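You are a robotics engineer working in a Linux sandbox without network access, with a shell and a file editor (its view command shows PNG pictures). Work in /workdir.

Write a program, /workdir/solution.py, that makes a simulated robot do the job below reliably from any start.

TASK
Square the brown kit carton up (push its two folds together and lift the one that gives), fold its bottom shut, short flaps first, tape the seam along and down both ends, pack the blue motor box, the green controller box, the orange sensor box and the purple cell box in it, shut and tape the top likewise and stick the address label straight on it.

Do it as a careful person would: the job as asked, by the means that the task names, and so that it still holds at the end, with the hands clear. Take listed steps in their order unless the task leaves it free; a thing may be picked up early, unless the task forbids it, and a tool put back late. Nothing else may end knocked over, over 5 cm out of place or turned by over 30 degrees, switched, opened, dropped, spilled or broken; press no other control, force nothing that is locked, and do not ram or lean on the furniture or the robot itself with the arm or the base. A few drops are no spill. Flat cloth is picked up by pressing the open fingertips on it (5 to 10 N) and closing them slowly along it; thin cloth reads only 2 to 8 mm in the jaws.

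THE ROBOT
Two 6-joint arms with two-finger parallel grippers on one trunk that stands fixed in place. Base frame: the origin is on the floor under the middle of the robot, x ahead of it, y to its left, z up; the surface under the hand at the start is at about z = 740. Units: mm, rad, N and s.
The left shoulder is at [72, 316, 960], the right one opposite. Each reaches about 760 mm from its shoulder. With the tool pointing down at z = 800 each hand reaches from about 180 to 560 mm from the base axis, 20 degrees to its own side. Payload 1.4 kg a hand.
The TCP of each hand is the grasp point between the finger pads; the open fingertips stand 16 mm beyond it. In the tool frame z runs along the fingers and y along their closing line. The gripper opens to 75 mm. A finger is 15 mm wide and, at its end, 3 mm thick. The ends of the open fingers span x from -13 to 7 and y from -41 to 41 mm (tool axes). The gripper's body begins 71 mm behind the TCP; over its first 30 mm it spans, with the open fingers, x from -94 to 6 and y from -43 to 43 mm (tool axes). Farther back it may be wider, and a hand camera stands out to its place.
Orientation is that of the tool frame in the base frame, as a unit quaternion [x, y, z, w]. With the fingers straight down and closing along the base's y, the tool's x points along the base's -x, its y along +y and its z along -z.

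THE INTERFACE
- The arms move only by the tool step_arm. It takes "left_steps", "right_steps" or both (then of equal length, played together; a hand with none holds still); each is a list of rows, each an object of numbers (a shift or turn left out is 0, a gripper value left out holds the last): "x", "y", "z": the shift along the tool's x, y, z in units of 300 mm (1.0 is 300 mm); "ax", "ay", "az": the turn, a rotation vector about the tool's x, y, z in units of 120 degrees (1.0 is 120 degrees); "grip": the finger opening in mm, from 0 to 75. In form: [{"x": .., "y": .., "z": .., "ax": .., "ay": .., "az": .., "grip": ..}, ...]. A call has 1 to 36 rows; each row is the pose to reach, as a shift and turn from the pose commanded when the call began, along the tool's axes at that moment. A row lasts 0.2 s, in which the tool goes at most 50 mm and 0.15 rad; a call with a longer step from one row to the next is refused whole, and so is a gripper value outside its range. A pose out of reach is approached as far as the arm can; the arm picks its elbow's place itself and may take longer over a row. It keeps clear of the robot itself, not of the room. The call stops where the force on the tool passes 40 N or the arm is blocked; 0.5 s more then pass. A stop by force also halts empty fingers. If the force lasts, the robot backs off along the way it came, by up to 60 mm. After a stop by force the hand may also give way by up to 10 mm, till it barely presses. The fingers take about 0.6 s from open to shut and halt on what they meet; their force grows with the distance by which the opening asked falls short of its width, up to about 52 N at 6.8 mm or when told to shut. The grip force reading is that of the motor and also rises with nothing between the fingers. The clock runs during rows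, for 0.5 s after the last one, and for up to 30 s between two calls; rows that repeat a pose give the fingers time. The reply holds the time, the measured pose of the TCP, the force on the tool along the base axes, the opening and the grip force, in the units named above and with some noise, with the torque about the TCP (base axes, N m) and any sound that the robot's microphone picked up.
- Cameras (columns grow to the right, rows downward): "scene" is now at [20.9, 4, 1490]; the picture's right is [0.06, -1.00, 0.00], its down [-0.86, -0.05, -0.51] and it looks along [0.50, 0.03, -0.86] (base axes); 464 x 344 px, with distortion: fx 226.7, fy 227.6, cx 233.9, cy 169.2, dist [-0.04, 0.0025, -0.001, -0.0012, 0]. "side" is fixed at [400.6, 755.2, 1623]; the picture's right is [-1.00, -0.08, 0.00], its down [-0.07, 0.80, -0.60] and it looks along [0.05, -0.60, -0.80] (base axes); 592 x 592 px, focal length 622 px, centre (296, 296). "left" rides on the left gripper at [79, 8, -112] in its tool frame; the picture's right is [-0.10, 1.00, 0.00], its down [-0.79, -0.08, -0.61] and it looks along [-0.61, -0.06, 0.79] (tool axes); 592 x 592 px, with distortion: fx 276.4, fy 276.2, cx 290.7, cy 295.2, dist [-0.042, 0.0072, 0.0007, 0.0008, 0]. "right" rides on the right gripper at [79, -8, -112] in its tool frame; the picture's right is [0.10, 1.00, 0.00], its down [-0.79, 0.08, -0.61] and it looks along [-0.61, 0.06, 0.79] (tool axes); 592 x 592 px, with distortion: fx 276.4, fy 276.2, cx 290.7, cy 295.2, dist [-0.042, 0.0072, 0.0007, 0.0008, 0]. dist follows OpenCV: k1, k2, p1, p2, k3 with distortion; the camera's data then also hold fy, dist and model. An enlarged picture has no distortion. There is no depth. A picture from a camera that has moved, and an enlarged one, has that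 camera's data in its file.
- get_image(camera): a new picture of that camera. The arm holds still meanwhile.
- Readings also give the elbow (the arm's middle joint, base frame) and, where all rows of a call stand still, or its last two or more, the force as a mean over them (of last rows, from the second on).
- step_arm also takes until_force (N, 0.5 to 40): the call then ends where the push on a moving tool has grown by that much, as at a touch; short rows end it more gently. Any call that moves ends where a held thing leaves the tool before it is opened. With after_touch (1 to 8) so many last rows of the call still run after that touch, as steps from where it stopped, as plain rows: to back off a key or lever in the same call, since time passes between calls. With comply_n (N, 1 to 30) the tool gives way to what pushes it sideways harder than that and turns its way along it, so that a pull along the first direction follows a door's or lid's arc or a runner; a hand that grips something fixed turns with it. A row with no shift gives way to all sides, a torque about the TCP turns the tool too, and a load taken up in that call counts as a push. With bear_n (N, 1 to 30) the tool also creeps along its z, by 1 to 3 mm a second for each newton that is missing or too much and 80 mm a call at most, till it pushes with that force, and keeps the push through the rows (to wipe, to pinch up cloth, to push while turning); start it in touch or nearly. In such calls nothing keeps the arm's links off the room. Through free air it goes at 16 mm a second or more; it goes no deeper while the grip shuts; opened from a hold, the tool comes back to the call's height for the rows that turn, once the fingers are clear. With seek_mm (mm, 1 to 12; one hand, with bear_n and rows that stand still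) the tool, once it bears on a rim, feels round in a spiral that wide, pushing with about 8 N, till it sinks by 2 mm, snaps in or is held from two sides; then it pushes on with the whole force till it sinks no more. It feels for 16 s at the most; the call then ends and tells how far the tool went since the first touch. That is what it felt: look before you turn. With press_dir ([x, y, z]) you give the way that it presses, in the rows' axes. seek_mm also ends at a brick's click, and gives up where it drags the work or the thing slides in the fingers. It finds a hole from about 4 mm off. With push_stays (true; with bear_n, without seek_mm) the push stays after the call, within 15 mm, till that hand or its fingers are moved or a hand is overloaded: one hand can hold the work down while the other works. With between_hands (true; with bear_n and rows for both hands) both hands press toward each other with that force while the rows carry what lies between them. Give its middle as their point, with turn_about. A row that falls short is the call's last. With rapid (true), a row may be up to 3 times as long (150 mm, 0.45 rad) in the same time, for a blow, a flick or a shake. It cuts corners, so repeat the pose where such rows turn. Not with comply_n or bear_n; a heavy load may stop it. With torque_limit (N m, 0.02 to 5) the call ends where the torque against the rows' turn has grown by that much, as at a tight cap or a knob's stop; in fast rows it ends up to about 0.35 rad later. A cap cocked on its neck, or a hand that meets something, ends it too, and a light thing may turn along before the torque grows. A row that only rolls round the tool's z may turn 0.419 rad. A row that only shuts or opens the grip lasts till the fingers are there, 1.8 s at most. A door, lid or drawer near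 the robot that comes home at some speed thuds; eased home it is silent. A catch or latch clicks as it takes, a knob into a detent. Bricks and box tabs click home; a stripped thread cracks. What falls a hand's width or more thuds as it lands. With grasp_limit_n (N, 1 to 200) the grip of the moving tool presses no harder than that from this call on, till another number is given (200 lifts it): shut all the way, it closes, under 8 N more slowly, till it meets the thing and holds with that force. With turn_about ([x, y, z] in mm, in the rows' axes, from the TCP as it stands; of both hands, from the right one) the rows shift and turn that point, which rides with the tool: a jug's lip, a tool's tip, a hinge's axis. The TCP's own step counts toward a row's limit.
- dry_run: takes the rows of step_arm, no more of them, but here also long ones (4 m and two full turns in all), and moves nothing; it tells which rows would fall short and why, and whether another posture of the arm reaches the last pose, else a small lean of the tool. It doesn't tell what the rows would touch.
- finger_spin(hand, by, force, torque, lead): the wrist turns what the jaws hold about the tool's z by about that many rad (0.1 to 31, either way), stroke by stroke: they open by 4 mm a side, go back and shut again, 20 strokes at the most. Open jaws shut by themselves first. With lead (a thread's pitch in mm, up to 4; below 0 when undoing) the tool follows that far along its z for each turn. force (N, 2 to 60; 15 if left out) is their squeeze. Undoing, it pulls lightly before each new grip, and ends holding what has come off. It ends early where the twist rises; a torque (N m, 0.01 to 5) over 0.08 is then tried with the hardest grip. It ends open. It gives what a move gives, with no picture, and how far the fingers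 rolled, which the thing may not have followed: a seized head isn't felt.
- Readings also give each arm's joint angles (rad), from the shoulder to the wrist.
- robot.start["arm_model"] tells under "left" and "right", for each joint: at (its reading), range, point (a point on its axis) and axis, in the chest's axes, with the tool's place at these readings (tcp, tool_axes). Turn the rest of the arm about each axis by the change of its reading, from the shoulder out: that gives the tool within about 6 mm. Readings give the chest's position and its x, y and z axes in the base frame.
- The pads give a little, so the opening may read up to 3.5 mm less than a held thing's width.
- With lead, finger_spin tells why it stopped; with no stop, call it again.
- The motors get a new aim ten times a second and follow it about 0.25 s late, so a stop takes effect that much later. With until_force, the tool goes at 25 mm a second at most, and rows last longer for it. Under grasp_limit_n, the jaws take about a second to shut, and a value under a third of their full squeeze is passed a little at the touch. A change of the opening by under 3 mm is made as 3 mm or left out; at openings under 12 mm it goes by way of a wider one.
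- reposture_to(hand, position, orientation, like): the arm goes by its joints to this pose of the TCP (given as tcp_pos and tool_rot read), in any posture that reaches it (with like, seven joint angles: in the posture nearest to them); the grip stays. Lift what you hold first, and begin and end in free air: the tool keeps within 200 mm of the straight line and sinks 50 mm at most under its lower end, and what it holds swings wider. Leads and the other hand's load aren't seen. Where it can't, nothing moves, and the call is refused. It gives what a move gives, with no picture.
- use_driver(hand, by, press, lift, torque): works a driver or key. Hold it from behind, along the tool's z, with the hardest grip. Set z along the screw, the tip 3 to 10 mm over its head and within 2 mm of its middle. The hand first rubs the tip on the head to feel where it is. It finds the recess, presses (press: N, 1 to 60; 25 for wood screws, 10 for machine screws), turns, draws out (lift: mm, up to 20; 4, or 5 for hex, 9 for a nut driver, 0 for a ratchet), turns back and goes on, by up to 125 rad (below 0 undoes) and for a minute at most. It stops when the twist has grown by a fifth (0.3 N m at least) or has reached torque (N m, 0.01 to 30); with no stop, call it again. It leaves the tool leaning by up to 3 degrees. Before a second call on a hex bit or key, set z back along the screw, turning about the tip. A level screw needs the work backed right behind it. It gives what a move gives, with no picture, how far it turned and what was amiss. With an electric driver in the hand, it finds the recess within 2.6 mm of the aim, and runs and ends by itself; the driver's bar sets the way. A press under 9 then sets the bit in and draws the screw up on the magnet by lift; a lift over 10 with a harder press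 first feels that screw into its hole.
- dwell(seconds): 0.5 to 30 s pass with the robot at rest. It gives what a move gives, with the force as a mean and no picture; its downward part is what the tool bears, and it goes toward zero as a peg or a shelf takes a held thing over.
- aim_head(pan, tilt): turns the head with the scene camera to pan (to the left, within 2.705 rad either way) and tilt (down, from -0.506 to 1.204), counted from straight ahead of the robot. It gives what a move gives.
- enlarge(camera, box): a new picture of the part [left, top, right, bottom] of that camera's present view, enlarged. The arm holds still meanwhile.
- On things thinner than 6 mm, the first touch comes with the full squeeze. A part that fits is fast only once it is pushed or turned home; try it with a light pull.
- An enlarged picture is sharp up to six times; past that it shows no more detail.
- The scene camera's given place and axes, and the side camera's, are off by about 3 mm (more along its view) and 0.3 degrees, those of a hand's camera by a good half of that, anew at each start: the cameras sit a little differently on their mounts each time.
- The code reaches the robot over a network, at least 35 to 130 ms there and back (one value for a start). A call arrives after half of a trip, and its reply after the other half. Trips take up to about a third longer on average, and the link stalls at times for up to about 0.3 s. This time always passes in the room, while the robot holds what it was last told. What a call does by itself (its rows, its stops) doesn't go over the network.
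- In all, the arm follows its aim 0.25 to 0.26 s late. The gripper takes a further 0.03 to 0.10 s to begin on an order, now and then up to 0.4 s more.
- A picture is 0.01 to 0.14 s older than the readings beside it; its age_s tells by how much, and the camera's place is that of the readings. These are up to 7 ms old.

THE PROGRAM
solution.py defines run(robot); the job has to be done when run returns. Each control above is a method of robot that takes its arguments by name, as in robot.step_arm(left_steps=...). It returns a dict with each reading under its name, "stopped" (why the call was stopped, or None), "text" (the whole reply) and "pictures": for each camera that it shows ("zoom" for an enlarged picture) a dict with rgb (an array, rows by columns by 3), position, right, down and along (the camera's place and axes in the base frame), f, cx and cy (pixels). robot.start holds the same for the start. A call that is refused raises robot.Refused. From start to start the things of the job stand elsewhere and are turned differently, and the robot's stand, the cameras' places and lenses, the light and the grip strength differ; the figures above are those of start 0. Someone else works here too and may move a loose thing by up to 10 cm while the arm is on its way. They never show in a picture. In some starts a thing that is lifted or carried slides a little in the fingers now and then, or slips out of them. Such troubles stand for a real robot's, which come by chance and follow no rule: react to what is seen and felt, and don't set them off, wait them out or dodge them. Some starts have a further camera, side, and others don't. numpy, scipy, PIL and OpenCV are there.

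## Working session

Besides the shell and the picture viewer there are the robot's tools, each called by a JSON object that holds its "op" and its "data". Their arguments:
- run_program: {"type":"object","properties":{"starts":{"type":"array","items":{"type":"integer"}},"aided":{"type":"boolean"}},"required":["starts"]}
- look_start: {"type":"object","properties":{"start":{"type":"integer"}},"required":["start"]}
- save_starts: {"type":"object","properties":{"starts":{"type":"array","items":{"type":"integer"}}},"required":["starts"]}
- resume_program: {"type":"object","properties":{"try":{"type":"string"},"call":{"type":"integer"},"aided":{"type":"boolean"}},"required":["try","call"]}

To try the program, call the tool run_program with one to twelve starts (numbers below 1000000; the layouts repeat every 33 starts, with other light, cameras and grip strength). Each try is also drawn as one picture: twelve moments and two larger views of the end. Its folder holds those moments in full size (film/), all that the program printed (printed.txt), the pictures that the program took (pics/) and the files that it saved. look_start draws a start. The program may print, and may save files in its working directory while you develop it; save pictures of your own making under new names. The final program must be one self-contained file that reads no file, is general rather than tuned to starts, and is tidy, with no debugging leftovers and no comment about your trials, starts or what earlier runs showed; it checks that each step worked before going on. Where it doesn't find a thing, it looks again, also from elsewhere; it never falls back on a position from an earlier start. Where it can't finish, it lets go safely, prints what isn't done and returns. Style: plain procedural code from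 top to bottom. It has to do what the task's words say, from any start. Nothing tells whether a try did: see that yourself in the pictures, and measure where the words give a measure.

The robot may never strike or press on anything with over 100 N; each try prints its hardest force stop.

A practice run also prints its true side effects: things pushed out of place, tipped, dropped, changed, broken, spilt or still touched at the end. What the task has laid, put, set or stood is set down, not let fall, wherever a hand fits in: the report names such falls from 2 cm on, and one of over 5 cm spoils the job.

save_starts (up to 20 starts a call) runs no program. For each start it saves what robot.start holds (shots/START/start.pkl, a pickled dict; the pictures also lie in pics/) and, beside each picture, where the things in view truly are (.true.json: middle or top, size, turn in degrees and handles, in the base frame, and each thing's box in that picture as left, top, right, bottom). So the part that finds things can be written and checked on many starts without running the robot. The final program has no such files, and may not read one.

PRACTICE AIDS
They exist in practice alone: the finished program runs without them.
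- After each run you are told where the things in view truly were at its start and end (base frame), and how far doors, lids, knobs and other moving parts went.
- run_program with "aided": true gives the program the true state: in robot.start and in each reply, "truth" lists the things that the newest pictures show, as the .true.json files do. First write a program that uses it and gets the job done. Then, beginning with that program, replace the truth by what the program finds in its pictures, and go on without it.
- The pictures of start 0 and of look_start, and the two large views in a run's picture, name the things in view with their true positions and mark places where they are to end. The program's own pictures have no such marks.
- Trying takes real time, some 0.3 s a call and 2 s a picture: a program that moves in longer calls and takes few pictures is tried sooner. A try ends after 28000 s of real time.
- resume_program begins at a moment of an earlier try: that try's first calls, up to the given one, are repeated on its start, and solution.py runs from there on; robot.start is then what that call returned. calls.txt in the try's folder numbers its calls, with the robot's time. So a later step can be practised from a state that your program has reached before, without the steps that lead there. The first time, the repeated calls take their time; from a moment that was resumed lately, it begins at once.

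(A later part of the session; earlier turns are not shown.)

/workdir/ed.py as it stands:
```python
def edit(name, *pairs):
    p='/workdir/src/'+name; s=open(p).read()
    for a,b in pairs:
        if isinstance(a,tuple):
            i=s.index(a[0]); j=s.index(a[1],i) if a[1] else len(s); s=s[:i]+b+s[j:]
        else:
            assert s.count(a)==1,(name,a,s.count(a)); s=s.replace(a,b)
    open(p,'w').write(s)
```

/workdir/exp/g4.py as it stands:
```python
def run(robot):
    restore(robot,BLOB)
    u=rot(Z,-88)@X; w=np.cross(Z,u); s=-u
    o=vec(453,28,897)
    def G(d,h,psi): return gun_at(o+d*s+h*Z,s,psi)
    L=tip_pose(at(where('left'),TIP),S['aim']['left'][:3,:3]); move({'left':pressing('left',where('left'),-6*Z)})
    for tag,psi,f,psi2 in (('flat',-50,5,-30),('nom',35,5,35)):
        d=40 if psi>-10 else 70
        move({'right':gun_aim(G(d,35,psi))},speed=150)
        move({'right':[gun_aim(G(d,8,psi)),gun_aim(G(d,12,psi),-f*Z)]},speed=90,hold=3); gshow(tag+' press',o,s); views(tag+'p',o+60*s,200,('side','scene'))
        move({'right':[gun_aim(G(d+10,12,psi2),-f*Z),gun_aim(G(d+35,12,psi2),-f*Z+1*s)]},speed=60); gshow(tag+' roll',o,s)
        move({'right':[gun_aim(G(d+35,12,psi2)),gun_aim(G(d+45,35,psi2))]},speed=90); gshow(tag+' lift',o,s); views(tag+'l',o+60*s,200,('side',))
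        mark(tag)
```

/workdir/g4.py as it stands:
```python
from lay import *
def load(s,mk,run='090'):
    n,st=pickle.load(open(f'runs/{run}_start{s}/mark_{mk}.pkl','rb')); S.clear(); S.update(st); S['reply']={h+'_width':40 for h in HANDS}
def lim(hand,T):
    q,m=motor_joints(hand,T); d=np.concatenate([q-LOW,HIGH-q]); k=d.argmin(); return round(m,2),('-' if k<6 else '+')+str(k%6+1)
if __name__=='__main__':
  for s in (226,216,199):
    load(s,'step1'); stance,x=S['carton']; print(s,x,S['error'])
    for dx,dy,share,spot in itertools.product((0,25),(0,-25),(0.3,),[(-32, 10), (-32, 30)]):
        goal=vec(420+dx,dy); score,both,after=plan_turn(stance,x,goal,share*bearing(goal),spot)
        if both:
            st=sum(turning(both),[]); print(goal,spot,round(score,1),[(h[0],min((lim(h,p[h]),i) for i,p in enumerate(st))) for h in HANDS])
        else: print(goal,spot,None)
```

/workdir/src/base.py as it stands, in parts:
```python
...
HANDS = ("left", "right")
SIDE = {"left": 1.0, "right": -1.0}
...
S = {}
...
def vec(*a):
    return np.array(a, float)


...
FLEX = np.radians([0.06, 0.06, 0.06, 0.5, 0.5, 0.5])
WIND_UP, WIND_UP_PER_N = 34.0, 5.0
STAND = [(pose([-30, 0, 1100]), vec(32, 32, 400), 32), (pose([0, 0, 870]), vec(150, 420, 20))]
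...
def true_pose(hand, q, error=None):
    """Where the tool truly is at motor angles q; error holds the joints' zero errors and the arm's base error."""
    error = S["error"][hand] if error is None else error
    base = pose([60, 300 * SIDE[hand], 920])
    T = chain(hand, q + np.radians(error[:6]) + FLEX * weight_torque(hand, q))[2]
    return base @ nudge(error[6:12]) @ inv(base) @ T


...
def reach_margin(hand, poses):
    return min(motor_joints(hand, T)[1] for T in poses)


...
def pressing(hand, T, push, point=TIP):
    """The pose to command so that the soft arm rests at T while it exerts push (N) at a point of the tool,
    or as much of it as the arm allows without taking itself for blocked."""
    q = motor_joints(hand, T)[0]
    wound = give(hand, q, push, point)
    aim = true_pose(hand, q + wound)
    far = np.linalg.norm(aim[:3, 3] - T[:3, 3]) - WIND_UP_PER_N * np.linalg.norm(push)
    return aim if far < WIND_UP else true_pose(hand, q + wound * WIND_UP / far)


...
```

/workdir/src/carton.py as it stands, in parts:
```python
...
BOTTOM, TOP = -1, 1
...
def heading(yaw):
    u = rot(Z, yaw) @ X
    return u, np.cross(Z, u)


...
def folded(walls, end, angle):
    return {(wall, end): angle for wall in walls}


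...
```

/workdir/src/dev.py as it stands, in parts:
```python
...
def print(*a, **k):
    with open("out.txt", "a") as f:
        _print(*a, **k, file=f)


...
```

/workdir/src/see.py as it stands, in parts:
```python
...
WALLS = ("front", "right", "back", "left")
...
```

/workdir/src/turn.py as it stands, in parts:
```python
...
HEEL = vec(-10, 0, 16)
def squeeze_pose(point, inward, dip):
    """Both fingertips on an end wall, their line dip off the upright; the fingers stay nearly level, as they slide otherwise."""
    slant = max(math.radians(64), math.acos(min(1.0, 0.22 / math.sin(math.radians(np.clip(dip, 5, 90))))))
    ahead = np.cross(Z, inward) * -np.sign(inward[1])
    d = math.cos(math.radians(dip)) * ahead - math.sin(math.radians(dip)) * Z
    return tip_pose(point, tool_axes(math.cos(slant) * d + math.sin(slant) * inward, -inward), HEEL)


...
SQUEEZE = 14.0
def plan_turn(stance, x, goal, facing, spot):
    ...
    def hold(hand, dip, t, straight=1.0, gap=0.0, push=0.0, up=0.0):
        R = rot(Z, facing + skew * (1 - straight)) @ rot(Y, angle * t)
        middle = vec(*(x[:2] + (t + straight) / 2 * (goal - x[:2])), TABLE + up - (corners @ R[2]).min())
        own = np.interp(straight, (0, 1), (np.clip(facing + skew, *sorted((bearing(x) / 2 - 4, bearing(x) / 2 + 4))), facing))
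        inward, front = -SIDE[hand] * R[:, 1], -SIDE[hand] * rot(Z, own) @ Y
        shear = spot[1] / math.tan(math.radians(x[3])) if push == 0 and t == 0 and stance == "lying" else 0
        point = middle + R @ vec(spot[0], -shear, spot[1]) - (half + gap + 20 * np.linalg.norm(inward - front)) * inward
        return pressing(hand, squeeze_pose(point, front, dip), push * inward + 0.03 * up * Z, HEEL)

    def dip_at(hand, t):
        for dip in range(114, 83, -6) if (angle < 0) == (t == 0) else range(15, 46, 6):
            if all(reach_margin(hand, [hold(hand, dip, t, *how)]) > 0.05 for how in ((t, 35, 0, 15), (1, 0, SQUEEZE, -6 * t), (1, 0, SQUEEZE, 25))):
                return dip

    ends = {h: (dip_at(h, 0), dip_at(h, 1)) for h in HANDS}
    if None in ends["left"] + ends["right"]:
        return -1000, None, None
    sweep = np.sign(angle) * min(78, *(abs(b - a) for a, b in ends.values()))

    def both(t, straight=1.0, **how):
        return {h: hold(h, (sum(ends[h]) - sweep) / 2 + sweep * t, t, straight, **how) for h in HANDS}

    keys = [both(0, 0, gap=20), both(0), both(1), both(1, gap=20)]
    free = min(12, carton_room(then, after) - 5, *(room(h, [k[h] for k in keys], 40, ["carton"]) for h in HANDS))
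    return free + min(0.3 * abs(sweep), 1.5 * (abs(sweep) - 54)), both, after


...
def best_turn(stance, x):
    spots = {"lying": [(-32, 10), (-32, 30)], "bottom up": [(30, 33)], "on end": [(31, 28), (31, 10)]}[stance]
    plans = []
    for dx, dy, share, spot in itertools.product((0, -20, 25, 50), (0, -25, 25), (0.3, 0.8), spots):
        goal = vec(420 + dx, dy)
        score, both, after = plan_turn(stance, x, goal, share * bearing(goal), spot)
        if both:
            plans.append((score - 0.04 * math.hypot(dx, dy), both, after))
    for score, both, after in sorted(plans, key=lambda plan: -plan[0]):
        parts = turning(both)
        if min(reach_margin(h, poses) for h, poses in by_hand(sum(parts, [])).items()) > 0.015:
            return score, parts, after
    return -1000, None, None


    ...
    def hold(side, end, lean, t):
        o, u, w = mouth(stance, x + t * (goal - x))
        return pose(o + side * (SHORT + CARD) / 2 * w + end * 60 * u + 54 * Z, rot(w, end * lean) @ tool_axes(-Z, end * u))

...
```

```bash
cd /workdir; grep -h "^turn" runs/090_*/out.txt | cut -c1-120 | head -40; cat > i1.py <<'E'
from g4 import *
for s in (226,216,199,198,230):
    load(s,'step1'); stance,x=S['carton']; print(s,x,{h[0]:S['error'][h][:6] for h in HANDS})
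    for name,p,dips in (('start',vec(x[0]-32,x[1],740+88),range(3,50,6)),('end',vec(430,0,740+160-6),range(84,127,6)),('endup',vec(430,0,740+160+25),range(84,127,6)),('end400',vec(400,0,740+160+25),range(84,127,6)),('end470',vec(470,0,740+160+25),range(84,127,6))):
        for h in HANDS:
            inw=-SIDE[h]*Y
            print('  ',name,h[0],' '.join('%d:%s%.2f/%s%.2f'%(d,*lim(h,squeeze_pose(p-113*inw,inw,d))[::-1],*lim(h,pressing(h,squeeze_pose(p-113*inw,inw,d),14*inw,HEEL))[::-1]) for d in dips))
E
python3 i1.py
```

```text
turn lying [449.2  68.2 -88.1  90.9] [420.   0. -90.  90.] 34.5
turn bottom up [430.7   8.5 -20.3  87.1] [420.   0.   0.  90.] 34.5
turn on end [420.5   4.3  -2.1  89.5] [420.   0.   0.  90.] 34.5
turn lying [451.7  31.2 -96.2  90.6] [420.   0. -90.  90.] 34.5
turn lying [424.1  50.2 -95.6  91.8] None -1000
turn lying [450.3 -12.6 -90.2  81.5] [420.   0. -90.  90.] 34.5
turn bottom up [436.5   0.5 -19.8  88.1] [420.   0.   0.  90.] 34.5
turn on end [416.8   6.5  -3.6  89.4] [445. -25.  -3.  90.] 33.985786437626906
turn lying [474.4  66.2 -92.5  89.5] None -1000
turn lying [453.4 -10.5 -90.4  79.3] None -1000
turn lying [452.5   0.3 -90.1  79.7] None -1000
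turn lying [452.3   2.2 -90.   79.8] None -1000
turn lying [452.2   3.6 -90.   79.7] None -1000
turn lying [451.4   4.1 -90.2  79.9] None -1000
turn lying [452.1   4.1 -89.9  79.4] None -1000
turn lying [451.3   4.3 -89.8  79.2] None -1000
turn lying [451.1   4.6 -89.6  79.2] None -1000
turn lying [484.7 -16.1 -78.3  91.4] [445.   0. -90.  90.] 15.5
turn lying [283.1  -4.9   0.1  36.9] None -1000
turn lying [450.   19.8 -91.5  90.8] [420.   0. -90.  90.] 34.5
turn bottom up [425.1  -2.6 -22.1  87.2] [420.   0.   0.  90.] 34.5
turn on end [416.9   3.6  -1.8  89.6] [420.   0.   0.  90.] 34.5
turn lying [501.4 171.7 -87.4  90.9] None -1000
turn lying [459.2 -21.1  -2.3  32.6] None -1000
turn lying [455.6  67.4 -92.5  90.3] [420.   0. -90.  90.] 34.5
turn lying [455.5   4.3 -93.5  91.2] [420.  -25.  -91.2  90. ] 15.5
turn lying [324.4  -8.6 -86.4  83. ] None -1000
turn lying [453.5   7.3 -89.4  88.4] [420.  -25.  -91.2  90. ] 15.5
turn lying [ 390.6  -13.5 -134.3   90.2] None -1000
turn lying [ 390.5  -13.6 -134.2   90.2] None -1000
turn lying [ 390.5  -13.6 -134.2   90.2] None -1000
turn lying [ 390.5  -13.6 -134.3   90.3] None -1000
turn lying [ 390.5  -13.6 -134.2   90.2] None -1000
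turn lying [ 390.5  -13.7 -134.2   90.2] None -1000
turn lying [372.8 105.7 -92.8  90.9] None -1000
turn lying [427.9 -11.2 -89.4  80.3] [400.   25.  -86.6  90. ] 33.21937515251343
226 [455.5   4.3 -93.5  91.2] {'l': array([ 0.6, -1.2,  1. , -2.3,  3.5, -2.7]), 'r': array([-0.5, -0.4,  0.4,  0.9, -1.2,  0.1])}
   start l 3:-4-0.50/-4-0.51 9:-4-0.36/-4-0.36 15:-4-0.20/-4-0.21 21:-4-0.02/-4-0.03 27:-40.16/-40.15 33:-40.36/-50.26 39:-50.31/-50.19 45:-50.26/-50.14
   start r 3:-4-0.64/-4-0.64 9:-4-0.51/-4-0.51 15:-4-0.36/-4-0.37 21:-4-0.19/-4-0.20 27:-4-0.01/-4-0.03 33:-40.17/-40.16 39:-40.35/-50.28 45:-50.35/-50.23
   end l 84:-50.14/-50.05 90:-50.13/-50.04 96:-50.13/-50.04 102:-50.13/-50.04 108:-50.12/-50.04 114:-50.12/-50.03 120:-50.12/-50.03 126:+40.09/-50.03
   end r 84:-50.19/-50.08 90:-50.18/-50.08 96:-50.17/-50.07 102:-50.17/-50.07 108:-50.17/-50.06 114:-50.16/-50.06 120:-50.16/-50.06 126:-50.16/-50.05
   endup l 84:-50.14/-50.05 90:-50.13/-50.04 96:-50.13/-50.04 102:-50.13/-50.04 108:-50.12/-50.04 114:-50.12/-50.03 120:-50.12/-50.03 126:+40.01/+40.01
   endup r 84:-50.18/-50.08 90:-50.18/-50.08 96:-50.17/-50.07 102:-50.17/-50.07 108:-50.17/-50.06 114:-50.16/-50.06 120:-50.16/-50.06 126:+40.10/-50.05
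   end400 l 84:-50.14/-50.05 90:-50.13/-50.04 96:-50.13/-50.04 102:-50.13/-50.04 108:-50.12/-50.04 114:-50.12/-50.03 120:-50.12/-50.03 126:+40.11/-50.03
   end400 r 84:-50.19/-50.09 90:-50.18/-50.08 96:-50.17/-50.07 102:-50.17/-50.07 108:-50.17/-50.06 114:-50.16/-50.06 120:-50.16/-50.05 126:-50.15/-50.05
   end470 l 84:-50.14/-50.05 90:-50.13/-50.04 96:-50.13/-50.04 102:-50.13/-50.04 108:-50.12/-50.04 114:-50.12/-50.03 120:+4-0.02/+4-0.01 126:+4-0.17/+4-0.16
   end470 r 84:-50.18/-50.08 90:-50.18/-50.08 96:-50.17/-50.07 102:-50.17/-50.07 108:-50.17/-50.06 114:-50.16/-50.06 120:+40.10/-50.06 126:+4-0.06/+4-0.05
216 [484.7 -16.1 -78.3  91.4] {'l': array([ 0.6, -1.7,  1.1,  0.5,  2.5,  0.8]), 'r': array([-0.3, -1.2,  0.5,  2.3,  0.7,  0.8])}
   start l 3:-4-0.43/-4-0.43 9:-4-0.30/-4-0.31 15:-4-0.16/-4-0.17 21:-4-0.00/-4-0.02 27:-40.16/-40.14 33:-40.33/-40.31 39:-50.40/-50.28 45:-50.34/-50.23
   start r 3:-4-0.48/-4-0.48 9:-4-0.32/-4-0.32 15:-4-0.15/-4-0.15 21:-40.04/-40.03 27:-40.23/-40.23 33:-50.39/-50.25 39:-50.32/-50.19 45:-50.27/-50.15
   end l 84:-50.16/-50.07 90:-50.15/-50.06 96:-50.15/-50.06 102:-50.14/-50.05 108:-50.14/-50.05 114:-50.13/-50.04 120:-50.13/-50.04 126:-50.12/-50.03
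   end r 84:-50.18/-50.08 90:-50.17/-50.08 96:-50.17/-50.07 102:-50.17/-50.07 108:-50.17/-50.07 114:-50.17/-50.07 120:-50.16/-50.06 126:+40.13/-50.06
   endup l 84:-50.16/-50.07 90:-50.15/-50.06 96:-50.15/-50.06 102:-50.14/-50.05 108:-50.14/-50.05 114:-50.13/-50.04 120:-50.13/-50.04 126:-50.12/-50.03
   endup r 84:-50.18/-50.08 90:-50.17/-50.08 96:-50.17/-50.07 102:-50.17/-50.07 108:-50.17/-50.07 114:-50.17/-50.07 120:-50.16/-50.06 126:+40.04/-50.04
   end400 l 84:-50.16/-50.07 90:-50.15/-50.06 96:-50.15/-50.06 102:-50.14/-50.05 108:-50.13/-50.05 114:-50.13/-50.04 120:-50.12/-50.04 126:-50.12/-50.03
   end400 r 84:-50.18/-50.08 90:-50.17/-50.08 96:-50.17/-50.07 102:-50.17/-50.07 108:-50.17/-50.07 114:-50.16/-50.07 120:-50.16/-50.06 126:+40.13/-50.06
   end470 l 84:-50.16/-50.07 90:-50.15/-50.06 96:-50.15/-50.05 102:-50.14/-50.05 108:-50.14/-50.05 114:-50.13/-50.04 120:-50.13/-50.04 126:+40.01/+40.02
   end470 r 84:-50.18/-50.08 90:-50.17/-50.08 96:-50.17/-50.07 102:-50.17/-50.07 108:-50.17/-50.07 114:-50.16/-50.07 120:+40.02/+40.03 126:+4-0.12/+4-0.11
199 [451.7  31.2 -96.2  90.6] {'l': array([-0.2, -1. ,  1.3, -0.2,  0.1, -7.4]), 'r': array([ 0.1, -0.8, -0. ,  4.1,  0.6, -1. ])}
   start l 3:-4-0.61/-4-0.61 9:-4-0.45/-4-0.45 15:-4-0.26/-4-0.27 21:-4-0.06/-4-0.06 27:-40.15/-40.15 33:-50.37/-50.23 39:-50.29/-50.16 45:-50.25/-50.12
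   start r 3:-4-0.70/-4-0.70 9:-4-0.58/-4-0.58 15:-4-0.44/-4-0.45 21:-4-0.28/-4-0.30 27:-4-0.11/-4-0.13 33:-40.06/-40.04 39:-40.22/-40.19 45:-40.36/-50.30
   end l 84:-50.18/-50.08 90:-50.18/-50.08 96:-50.17/-50.08 102:-50.17/-50.07 108:-50.17/-50.07 114:-50.16/-50.07 120:-50.16/-50.06 126:+40.14/-50.06
   end r 84:-50.18/-50.08 90:-50.18/-50.08 96:-50.17/-50.08 102:-50.17/-50.07 108:-50.17/-50.07 114:-50.16/-50.07 120:-50.16/-50.06 126:-50.16/-50.06
   endup l 84:-50.18/-50.08 90:-50.18/-50.08 96:-50.17/-50.08 102:-50.17/-50.07 108:-50.17/-50.07 114:-50.16/-50.07 120:-50.16/-50.06 126:+40.05/+40.06
   endup r 84:-50.18/-50.08 90:-50.18/-50.08 96:-50.17/-50.08 102:-50.17/-50.07 108:-50.17/-50.07 114:-50.16/-50.07 120:-50.16/-50.06 126:-50.11/-50.06
   end400 l 84:-50.18/-50.09 90:-50.18/-50.08 96:-50.17/-50.08 102:-50.17/-50.07 108:-50.17/-50.07 114:-50.16/-50.07 120:-50.16/-50.06 126:+40.15/-50.06
   end400 r 84:-50.18/-50.08 90:-50.18/-50.08 96:-50.17/-50.08 102:-50.17/-50.07 108:-50.17/-50.07 114:-50.16/-50.07 120:-50.16/-50.06 126:-50.16/-50.06
   end470 l 84:-50.18/-50.08 90:-50.17/-50.08 96:-50.17/-50.08 102:-50.17/-50.07 108:-50.17/-50.07 114:-50.16/-50.07 120:+40.04/+40.04 126:+4-0.11/+4-0.11
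   end470 r 84:-50.18/-50.08 90:-50.18/-50.08 96:-50.17/-50.08 102:-50.17/-50.07 108:-50.17/-50.07 114:-50.16/-50.07 120:-50.10/-50.06 126:+4-0.04/+4-0.03
198 [449.2  68.2 -88.1  90.9] {'l': array([-0.2, -1. ,  1.6, -1.6, -0.7,  2.1]), 'r': array([-0.5, -0.9,  1.1, -2.1, -0.9, -0.7])}
   start l 3:-4-0.59/-4-0.58 9:-4-0.38/-4-0.37 15:-4-0.14/-4-0.14 21:-40.10/-40.12 27:-60.32/-50.17 33:-60.26/-50.14 39:-60.13/-50.10 45:-60.02/-60.01
   start r 3:-4-0.48/-4-0.49 9:-4-0.37/-4-0.39 15:-4-0.25/-4-0.28 21:-4-0.12/-4-0.15 27:-40.02/-4-0.02 33:-40.15/-40.11 39:-40.26/-40.22 45:-40.36/-40.32
   end l 84:-50.19/-50.09 90:-50.18/-50.08 96:-50.18/-50.08 102:-50.17/-50.07 108:-50.17/-50.07 114:-50.16/-50.06 120:-50.16/-50.06 126:-50.16/-50.06
   end r 84:-50.19/-50.09 90:-50.18/-50.08 96:-50.18/-50.08 102:-50.17/-50.07 108:-50.17/-50.07 114:-50.17/-50.06 120:-50.16/-50.06 126:+40.11/-50.06
   endup l 84:-50.19/-50.09 90:-50.18/-50.08 96:-50.18/-50.08 102:-50.17/-50.07 108:-50.17/-50.07 114:-50.16/-50.06 120:-50.16/-50.06 126:+40.09/-50.06
   endup r 84:-50.19/-50.09 90:-50.18/-50.08 96:-50.18/-50.08 102:-50.17/-50.07 108:-50.17/-50.07 114:-50.17/-50.06 120:+40.16/-50.06 126:+40.02/+40.02
   end400 l 84:-50.19/-50.09 90:-50.18/-50.09 96:-50.18/-50.08 102:-50.17/-50.07 108:-50.17/-50.07 114:-50.16/-50.06 120:-50.16/-50.06 126:-50.16/-50.05
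   end400 r 84:-50.19/-50.09 90:-50.18/-50.08 96:-50.18/-50.08 102:-50.17/-50.07 108:-50.17/-50.07 114:-50.17/-50.06 120:-50.16/-50.06 126:+40.12/-50.06
   end470 l 84:-50.19/-50.09 90:-50.18/-50.08 96:-50.18/-50.08 102:-50.17/-50.07 108:-50.17/-50.07 114:-50.17/-50.06 120:+40.08/-50.06 126:+4-0.08/+4-0.07
   end470 r 84:-50.19/-50.09 90:-50.18/-50.08 96:-50.18/-50.08 102:-50.17/-50.07 108:-50.17/-50.07 114:+40.15/-50.07 120:+4-0.00/+40.00 126:+4-0.17/+4-0.16
230 [372.8 105.7 -92.8  90.9] {'l': array([-0.4, -0.4,  0.8, -0.9,  0.9, -1.4]), 'r': array([-0.3, -0.9,  1.5,  0. , -0.7, -0.7])}
   start l 3:-4-0.49/+4-0.18 9:-6-0.24/-4-2.68 15:-6-0.40/-6-0.40 21:-6-0.45/-6-0.45 27:-6-0.45/-6-0.45 33:-6-0.61/-6-0.61 39:-6-0.82/-6-0.82 45:-6-0.90/-6-0.89
   start r 3:-4-0.79/-4-0.79 9:-4-0.70/-4-0.71 15:-4-0.59/-4-0.62 21:-4-0.47/-4-0.51 27:-4-0.33/-4-0.39 33:-4-0.22/-4-0.28 39:-4-0.13/-4-0.20 45:-4-0.05/-4-0.12
   end l 84:-50.17/-50.08 90:-50.17/-50.07 96:-50.16/-50.07 102:-50.16/-50.07 108:-50.16/-50.06 114:-50.16/-50.06 120:-50.15/-50.06 126:+40.12/-50.05
   end r 84:-50.19/-50.09 90:-50.18/-50.08 96:-50.18/-50.08 102:-50.17/-50.07 108:-50.17/-50.07 114:-50.16/-50.06 120:-50.16/-50.06 126:-50.16/-50.06
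   endup l 84:-50.17/-50.08 90:-50.17/-50.07 96:-50.16/-50.07 102:-50.16/-50.07 108:-50.16/-50.06 114:-50.16/-50.06 120:-50.15/-50.06 126:+40.03/+40.04
   endup r 84:-50.19/-50.09 90:-50.18/-50.08 96:-50.18/-50.08 102:-50.17/-50.07 108:-50.17/-50.07 114:-50.16/-50.06 120:-50.16/-50.06 126:+40.09/-50.06
   end400 l 84:-50.17/-50.08 90:-50.17/-50.07 96:-50.17/-50.07 102:-50.16/-50.07 108:-50.16/-50.06 114:-50.15/-50.06 120:-50.15/-50.06 126:+40.13/-50.05
   end400 r 84:-50.19/-50.09 90:-50.18/-50.08 96:-50.18/-50.08 102:-50.17/-50.07 108:-50.17/-50.07 114:-50.16/-50.06 120:-50.16/-50.06 126:-50.16/-50.06
   end470 l 84:-50.17/-50.08 90:-50.17/-50.07 96:-50.16/-50.07 102:-50.16/-50.07 108:-50.16/-50.06 114:-50.16/-50.06 120:+40.01/+40.02 126:+4-0.14/+4-0.13
   end470 r 84:-50.18/-50.08 90:-50.18/-50.08 96:-50.18/-50.08 102:-50.17/-50.07 108:-50.17/-50.07 114:-50.17/-50.06 120:+40.08/-50.06 126:+4-0.07/+4-0.06
```

```bash
cd /workdir; for s in 204 230; do grep -A22 "mark step1" runs/090_start$s/out.txt | grep "SEEN\|carton\|tips" | cut -c1-230; echo; done; grep -h "^slide till\|^tips" runs/090_*/out.txt | cut -c1-200 | head -50
```

```text
tips lying [424.1  50.2 -95.6  91.8] [450.    0.  -90.   91.8] {'left': (np.float64(19.70650345964106), (0, 0, -40)), 'right': (np.float64(25.0), (0, 0, -40))}
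[89] slid carton ([445.0, 3.0, 742.0], -90.0, 0) bw=100.0 ltf=1.3 lw=80.1 rw=80.0
[94] SEEN lying [450.3 -12.6 -90.2  81.5] share 0.92 
[100] li carton ([429.0, -4.0, 767.0], -91.0, 1) bw=89.1 ltf=1.3 lw=90.9 rw=90.9
[102] tu carton ([349.0, 5.0, 866.0], -91.0, 75) bw=89.7 ltf=1.3 lw=90.3 rw=90.3
[104] do carton ([342.0, 4.0, 867.0], -91.0, 90) bw=89.3 ltf=1.3 lw=90.7 rw=90.7
[107] SEEN bottom up [424.    1.7 -91.3  91.1] share 0.72 

tips lying [372.8 105.7 -92.8  90.9] [430.    0.  -90.   90.9] {'left': (np.float64(21.724517171863102), (0, 0, -40)), 'right': (np.float64(25.0), (0, 0, -40))}
[81] slid carton ([430.0, 1.0, 742.0], -89.0, 0) bw=100.2 ltf=1.3 lw=79.8 rw=79.8
[86] SEEN lying [427.9 -11.2 -89.4  80.3] share 0.98 
[93] li carton ([416.0, 6.0, 765.0], -86.0, 0) bw=90.5 ltf=1.3 lw=89.5 rw=89.5
[95] tu carton ([338.0, 20.0, 867.0], -87.0, 75) bw=90.0 ltf=1.3 lw=90.0 rw=90.0
[97] do carton ([331.0, 18.0, 867.0], -87.0, 90) bw=90.0 ltf=1.3 lw=90.0 rw=90.0
[100] SEEN bottom up [405.7  24.1 -86.3  89.8] share 0.70 TRUE bottom up [405.7  23.4 -86.5  89.6] rms 1.5 err [-0.   0.7  0.2  0.2]

slide till [442.   35.7 -75.6   1.5] [445.  -25.  -90.    1.5] 19.522290321251678
tips lying [442.   35.7 -75.6   1.5] [445.  -25.  -90.    1.5] {'left': (np.float64(25.0), (0, 0, -40)), 'right': (22.438480892092404, (0, 0, -40))}
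slide till [475.4   3.4 -89.9   1.2] [ 425.   -65.  -100.     1.2] 17.92240243149619
tips lying [475.4   3.4 -89.9   1.2] [ 425.   -65.  -100.     1.2] {'left': (np.float64(25.0), (0, 0, -40)), 'right': (np.float64(25.0), (0, 0, -40))}
slide till [453.    5.4 -88.3   1.5] [ 405.   -45.  -100.     1.5] 18.171282493522035
tips lying [453.    5.4 -88.3   1.5] [ 405.   -45.  -100.     1.5] {'left': (np.float64(25.0), (0, 0, -40)), 'right': (np.float64(25.0), (0, 0, -40))}
tips lying [424.1  50.2 -95.6  91.8] [450.    0.  -90.   91.8] {'left': (np.float64(19.70650345964106), (0, 0, -40)), 'right': (np.float64(25.0), (0, 0, -40))}
slide till [431.1  14.3 -23.8  87.3] [420.   20.   32.   87.3] 25.0
tips upright [431.1  14.3 -23.8  87.3] [420.   20.   32.   87.3] {'left': (np.float64(25.0), (0, 0, -40)), 'right': (np.float64(25.0), (0, 0, -40))}
slide till [ 465.8 -100.   -92.2    1.4] [ 485.  -115.   -80.     1.4] 5.076662091845261
tips lying [ 465.8 -100.   -92.2    1.4] [ 485.  -115.   -80.     1.4] {'left': (np.float64(25.0), (0, 0, -40)), 'right': (np.float64(25.0), (0, 0, -40))}
tips lying [ 474.9 -110.   -87.2    1.3] [ 485.  -115.   -80.     1.3] {'left': (np.float64(25.0), (0, 0, -40)), 'right': (np.float64(25.0), (0, 0, -40))}
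slide till [499.3  22.8 -78.8   0.9] [ 485.  -115.   -80.     0.9] 5.076453229176458
tips lying [499.3  22.8 -78.8   0.9] [ 485.  -115.   -80.     0.9] {'left': (np.float64(1.2163381231401935), (30, 15, 32)), 'right': (np.float64(25.0), (15, 0, -40))}
slide till [505.8 -52.3 -73.8   1.5] [ 485.  -115.   -80.     1.5] 5.07668067128774
tips lying [505.8 -52.3 -73.8   1.5] [ 485.  -115.   -80.     1.5] {'left': (np.float64(21.635985594724023), (0, 0, -40)), 'right': (13.087118187338618, (0, 0, -40))}
slide till [476.7 -98.7 -80.4   1.4] [ 485.  -115.   -80.     1.4] 5.076649382281886
tips lying [476.7 -98.7 -80.4   1.4] [ 485.  -115.   -80.     1.4] {'left': (np.float64(25.0), (0, 0, -40)), 'right': (np.float64(25.0), (0, 0, -40))}
tips lying [ 482.2 -109.   -80.2    1.4] [ 485.  -115.   -80.     1.4] {'left': (np.float64(25.0), (0, 0, -40)), 'right': (np.float64(25.0), (0, 0, -40))}
tips lying [ 482.3 -109.1  -80.2    1.4] [ 485.  -115.   -80.     1.4] {'left': (np.float64(25.0), (0, 0, -40)), 'right': (np.float64(25.0), (0, 0, -40))}
tips lying [ 482.4 -109.3  -80.2    1.4] [ 485.  -115.   -80.     1.4] {'left': (np.float64(25.0), (0, 0, -40)), 'right': (np.float64(25.0), (0, 0, -40))}
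slide till [489.7 -49.5 -71.3   1.6] [ 485.  -115.   -80.     1.6] 5.0767858100455925
tips lying [489.7 -49.5 -71.3   1.6] [ 485.  -115.   -80.     1.6] {'left': (np.float64(19.58602387168068), (0, 0, -40)), 'right': (21.363751511807408, (0, 0, -40))}
slide till [ 479.8 -102.9  -81.1    1.6] [ 485.  -115.   -80.     1.6] 5.076770262635279
tips lying [ 479.8 -102.9  -81.1    1.6] [ 485.  -115.   -80.     1.6] {'left': (np.float64(25.0), (0, 0, -40)), 'right': (np.float64(25.0), (0, 0, -40))}
tips lying [ 536.1 -204.3  -74.2    1.9] [ 485.  -115.   -80.     1.9] {'left': (20.615597064463724, (15, 0, -40)), 'right': (10.454272249433938, (0, 0, -40))}
tips lying [ 532.4 -181.8  -75.1    1.9] [ 485.  -115.   -80.     1.9] {'left': (np.float64(25.0), (15, 0, -40)), 'right': (13.467566924572202, (0, 0, -40))}
tips lying [ 530.6 -172.1  -75.8    1.8] [ 485.  -115.   -80.     1.8] {'left': (np.float64(25.0), (15, 0, -40)), 'right': (15.025758369026544, (0, 0, -40))}
slide till [375.6   8.6 -86.2   1.3] [465.  -25.  -90.    1.3] 18.042264011933888
tips lying [375.6   8.6 -86.2   1.3] [465.  -25.  -90.    1.3] {'left': (np.float64(25.0), (0, 0, -40)), 'right': (np.float64(25.0), (0, 0, -40))}
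tips lying [474.4  66.2 -92.5  89.5] [450.    0.  -90.   89.5] {'left': (np.float64(25.0), (0, 0, -40)), 'right': (np.float64(25.0), (0, 0, -40))}
tips lying [453.4 -10.5 -90.4  79.3] [450.    0.  -90.   79.3] {'left': (np.float64(25.0), (0, 0, -40)), 'right': (np.float64(25.0), (0, 0, -40))}
tips lying [452.5   0.3 -90.1  79.7] [450.    0.  -90.   79.7] {'left': (np.float64(25.0), (0, 0, -40)), 'right': (np.float64(25.0), (0, 0, -40))}
tips lying [452.3   2.2 -90.   79.8] [450.    0.  -90.   79.8] {'left': (np.float64(25.0), (0, 0, -40)), 'right': (np.float64(25.0), (0, 0, -40))}
tips lying [452.2   3.6 -90.   79.7] [450.    0.  -90.   79.7] {'left': (np.float64(25.0), (0, 0, -40)), 'right': (np.float64(25.0), (0, 0, -40))}
tips lying [451.4   4.1 -90.2  79.9] [450.    0.  -90.   79.9] {'left': (np.float64(25.0), (0, 0, -40)), 'right': (np.float64(25.0), (0, 0, -40))}
tips lying [452.1   4.1 -89.9  79.4] [450.    0.  -90.   79.4] {'left': (np.float64(25.0), (0, 0, -40)), 'right': (np.float64(25.0), (0, 0, -40))}
tips lying [451.3   4.3 -89.8  79.2] [450.    0.  -90.   79.2] {'left': (np.float64(25.0), (0, 0, -40)), 'right': (np.float64(25.0), (0, 0, -40))}
tips lying [451.1   4.6 -89.6  79.2] [450.    0.  -90.   79.2] {'left': (np.float64(25.0), (0, 0, -40)), 'right': (np.float64(25.0), (0, 0, -40))}
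slide till [ 513.6 -111.2  -69.4    1.5] [ 465.  -105.   -90.     1.5] 17.06710904750045
tips lying [ 513.6 -111.2  -69.4    1.5] [ 465.  -105.   -90.     1.5] {'left': (np.float64(25.0), (0, 0, -40)), 'right': (20.167476268090578, (0, 0, -40))}
tips lying [283.1  -4.9   0.1  36.9] [450.    0.   90.   36.9] {'left': (np.float64(-146.9974747375185), (-12, 0, 32)), 'right': (np.float64(-69.06265867790478), (-12, 0, 32))}
slide till [345.1 -82.3 -65.4   2.2] [445.  -64.9 -90.    2.2] 20.226311458905485
tips lying [345.1 -82.3 -65.4   2.2] [445.  -64.9 -90.    2.2] {'left': (np.float64(25.0), (0, 0, 0)), 'right': (np.float64(25.0), (0, 0, -40))}
slide till [425.5  13.9 -24.1  88. ] [420.  20.  32.  88.] 25.0
tips upright [425.5  13.9 -24.1  88. ] [420.  20.  32.  88.] {'left': (np.float64(25.0), (0, 0, -40)), 'right': (np.float64(25.0), (0, 0, -40))}
tips lying [501.4 171.7 -87.4  90.9] [450.    0.  -90.   90.9] {'left': (np.float64(6.135212488449042), (0, 0, -40)), 'right': (np.float64(25.0), (15, 0, -40))}
tips lying [459.2 -21.1  -2.3  32.6] [450.    0.  -90.   32.6] {'left': (np.float64(-69.09149899563897), (-12, 0, 32)), 'right': (16.607592666572657, (30, 0, -40))}
slide till [312.6  14.1 -94.6   1.8] [445.  -15.  -90.    1.8] 25.0
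tips lying [312.6  14.1 -94.6   1.8] [445.  -15.  -90.    1.8] {'left': (np.float64(25.0), (0, 0, -40)), 'right': (np.float64(23.957418861086794), (0, 0, -40))}
```

```bash
cd /workdir; cat > e_turn.py <<'E'
from ed import edit
edit('turn.py',
('''TABLE + up - (corners @ R[2]).min())
''','''TABLE + up - (corners @ R[2]).min())
        middle -= np.sign(angle) * t * up * heading(facing)[0]
'''),
(('''        for dip in range(114''','''                return dip'''),'''        for dip in range(120, 83, -6) if (angle < 0) == (t == 0) else range(15, 52, 6):
            if all(reach_margin(hand, [hold(hand, dip, t, *how)]) > least
                   for least, *how in ((0.04, t, 35, 0, 15), (0.04, 1, 0, 0, 25), (-0.025, 1, 0, SQUEEZE, -6 * t), (-0.025, 1, 0, SQUEEZE, 25))):
'''),
('''min(78, *''','''min(80, *'''),
('''1.5 * (abs(sweep) - 54))''','''2 * (abs(sweep) - 64))'''),
(''').items()) > 0.015:''',''').items()) > -0.04:'''))
edit('base.py',
('''    far = np.linalg.norm(aim[:3, 3] - T[:3, 3]) - WIND_UP_PER_N * np.linalg.norm(push)
    return aim if far < WIND_UP else true_pose(hand, q + wound * WIND_UP / far)''',
'''    far = np.linalg.norm(aim[:3, 3] - T[:3, 3]) + 1e-6
    share = min(WIND_UP_MOST / far, WIND_UP / max(WIND_UP, far - WIND_UP_PER_N * np.linalg.norm(push)))
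    return aim if share >= 1 else true_pose(hand, q + wound * share)'''),
('''WIND_UP, WIND_UP_PER_N = 34.0, 5.0''','''WIND_UP, WIND_UP_PER_N, WIND_UP_MOST = 34.0, 5.0, 126.0'''))
E
python3 e_turn.py; cat > i2.py <<'E'
from g4 import *
import time
part=int(sys.argv[1])
for s in (226,216,199,198,230,215,204,218,220,225)[part::2]:
    load(s,'step1'); stance,x=S['carton']; t=time.time(); S['things']={k:v for k,v in S['things'].items() if k in('table','stand')}; S['edge']=175
    print(s,x,round(best_turn(stance,x)[0]),'80deg',round(best_turn(stance,vec(452,0,-90,79))[0]))
    for cx in (400,450,490): print('   ',cx,[round(best_turn(stance,vec(cx,cy,-90,90))[0]) for cy in (-70,-35,0,35,70)],[round(best_turn(stance,vec(cx,0,yw,90))[0]) for yw in (-105,-75)],flush=True)
    S['flaps']=folded(WALLS,BOTTOM,90)
    print('   bu',round(best_turn('bottom up',vec(430,0,-22,90))[0]),'oe',round(best_turn('on end',vec(420,0,0,90))[0]),round(time.time()-t))
E
(python3 i2.py 0 > v/o1.txt 2>&1 &  python3 i2.py 1 > v/o2.txt 2>&1; wait); cat v/o1.txt v/o2.txt
```

```text
Still running in the background as job /tmp/bash_jobs.1000/f4a59b9aba30 (pid 14578).
```

```bash
cd /workdir; cat /tmp/bash_jobs.1000/f4a59b9aba30/stdout | tail -50; cat /tmp/bash_jobs.1000/f4a59b9aba30/stderr | tail; cat v/o1.txt v/o2.txt | tail -80; wc -l src/*.py
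```

```text
226 [455.5   4.3 -93.5  91.2] 36 80deg 36
    400 [-1000, 34, 35, 34, -1000] [21, 21]
    450 [35, 36, 36, 36, 36] [35, 34]
    490 [36, 36, 36, 36, 36] [36, 36]
   bu 35 oe 36 168
199 [451.7  31.2 -96.2  90.6] 35 80deg 35
    400 [-1000, 34, 34, 33, -1000] [21, 21]
    450 [-1000, 36, 35, 36, 34] [35, 34]
    490 [36, 36, 36, 36, 36] [36, 36]
   bu 35 oe 36 157
230 [372.8 105.7 -92.8  90.9] -1000 80deg 36
    400 [-1000, 34, 34, 34, -1000] [21, 22]
    450 [36, 36, 36, 35, 35] [34, 35]
    490 [36, 36, 36, 36, 36] [36, 36]
   bu 35 oe 36 150
204 [424.1  50.2 -95.6  91.8] 21 80deg 36
    400 [-1000, 33, 34, 34, -1000] [22, 21]
    450 [35, 35, 36, 35, -1000] [34, 33]
    490 [36, 36, 36, 36, 36] [36, 36]
   bu 35 oe 36 150
220 [501.4 171.7 -87.4  90.9] -1000 80deg 35
    400 [-1000, 33, 34, 34, -1000] [22, 21]
    450 [34, 35, 35, 35, 20] [34, 34]
    490 [36, 36, 36, 36, 36] [36, 36]
   bu 35 oe 36 140
216 [484.7 -16.1 -78.3  91.4] 36 80deg 36
    400 [-1000, 36, 34, 34, -1000] [21, 22]
    450 [-1000, 36, 36, 36, 36] [35, 36]
    490 [36, 36, 36, 36, 36] [36, 36]
   bu 36 oe 36 155
198 [449.2  68.2 -88.1  90.9] 35 80deg 35
    400 [-1000, 34, 34, 33, -1000] [21, 21]
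    450 [36, 35, 35, 35, 35] [34, 34]
    490 [36, 36, 36, 36, 36] [36, 36]
   bu 35 oe 36 171
215 [474.4  66.2 -92.5  89.5] 35 80deg 35
    400 [-1000, 34, 34, 33, -1000] [21, 21]
    450 [36, 35, 35, 35, 34] [33, 34]
    490 [36, 36, 36, 36, 36] [36, 35]
   bu 35 oe 36 132
218 [450.   19.8 -91.5  90.8] 34 80deg 35
    400 [21, 34, 34, 33, -1000] [20, 22]
    450 [36, 36, 35, 34, 32] [33, 34]
    490 [36, 36, 36, 36, 35] [35, 36]
   bu 36 oe 36 158
225 [455.6  67.4 -92.5  90.3] 36 80deg 36
    400 [-1000, 34, 35, 34, -1000] [22, 22]
    450 [36, 36, 36, 36, 36] [35, 35]
    490 [36, 36, 36, 36, 36] [36, 36]
   bu 35 oe 36 152
226 [455.5   4.3 -93.5  91.2] 36 80deg 36
    400 [-1000, 34, 35, 34, -1000] [21, 21]
    450 [35, 36, 36, 36, 36] [35, 34]
    490 [36, 36, 36, 36, 36] [36, 36]
   bu 35 oe 36 168
199 [451.7  31.2 -96.2  90.6] 35 80deg 35
    400 [-1000, 34, 34, 33, -1000] [21, 21]
    450 [-1000, 36, 35, 36, 34] [35, 34]
    490 [36, 36, 36, 36, 36] [36, 36]
   bu 35 oe 36 157
230 [372.8 105.7 -92.8  90.9] -1000 80deg 36
    400 [-1000, 34, 34, 34, -1000] [21, 22]
    450 [36, 36, 36, 35, 35] [34, 35]
    490 [36, 36, 36, 36, 36] [36, 36]
   bu 35 oe 36 150
204 [424.1  50.2 -95.6  91.8] 21 80deg 36
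    400 [-1000, 33, 34, 34, -1000] [22, 21]
    450 [35, 35, 36, 35, -1000] [34, 33]
    490 [36, 36, 36, 36, 36] [36, 36]
   bu 35 oe 36 150
220 [501.4 171.7 -87.4  90.9] -1000 80deg 35
    400 [-1000, 33, 34, 34, -1000] [22, 21]
    450 [34, 35, 35, 35, 20] [34, 34]
    490 [36, 36, 36, 36, 36] [36, 36]
   bu 35 oe 36 140
216 [484.7 -16.1 -78.3  91.4] 36 80deg 36
    400 [-1000, 36, 34, 34, -1000] [21, 22]
    450 [-1000, 36, 36, 36, 36] [35, 36]
    490 [36, 36, 36, 36, 36] [36, 36]
   bu 36 oe 36 155
198 [449.2  68.2 -88.1  90.9] 35 80deg 35
    400 [-1000, 34, 34, 33, -1000] [21, 21]
    450 [36, 35, 35, 35, 35] [34, 34]
    490 [36, 36, 36, 36, 36] [36, 36]
   bu 35 oe 36 171
215 [474.4  66.2 -92.5  89.5] 35 80deg 35
    400 [-1000, 34, 34, 33, -1000] [21, 21]
    450 [36, 35, 35, 35, 34] [33, 34]
    490 [36, 36, 36, 36, 36] [36, 35]
   bu 35 oe 36 132
218 [450.   19.8 -91.5  90.8] 34 80deg 35
    400 [21, 34, 34, 33, -1000] [20, 22]
    450 [36, 36, 35, 34, 32] [33, 34]
    490 [36, 36, 36, 36, 35] [35, 36]
   bu 36 oe 36 158
225 [455.6  67.4 -92.5  90.3] 36 80deg 36
    400 [-1000, 34, 35, 34, -1000] [22, 22]
    450 [36, 36, 36, 36, 36] [35, 35]
    490 [36, 36, 36, 36, 36] [36, 36]
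   bu 35 oe 36 152
   320 src/base.py
   126 src/cal.py
   169 src/carton.py
    96 src/clear.py
   159 src/dev.py
   128 src/flaps.py
   119 src/label.py
    51 src/main.py
   109 src/pack.py
   239 src/see.py
   180 src/square.py
   246 src/tape.py
   198 src/things.py
   176 src/turn.py
  2316 total
```

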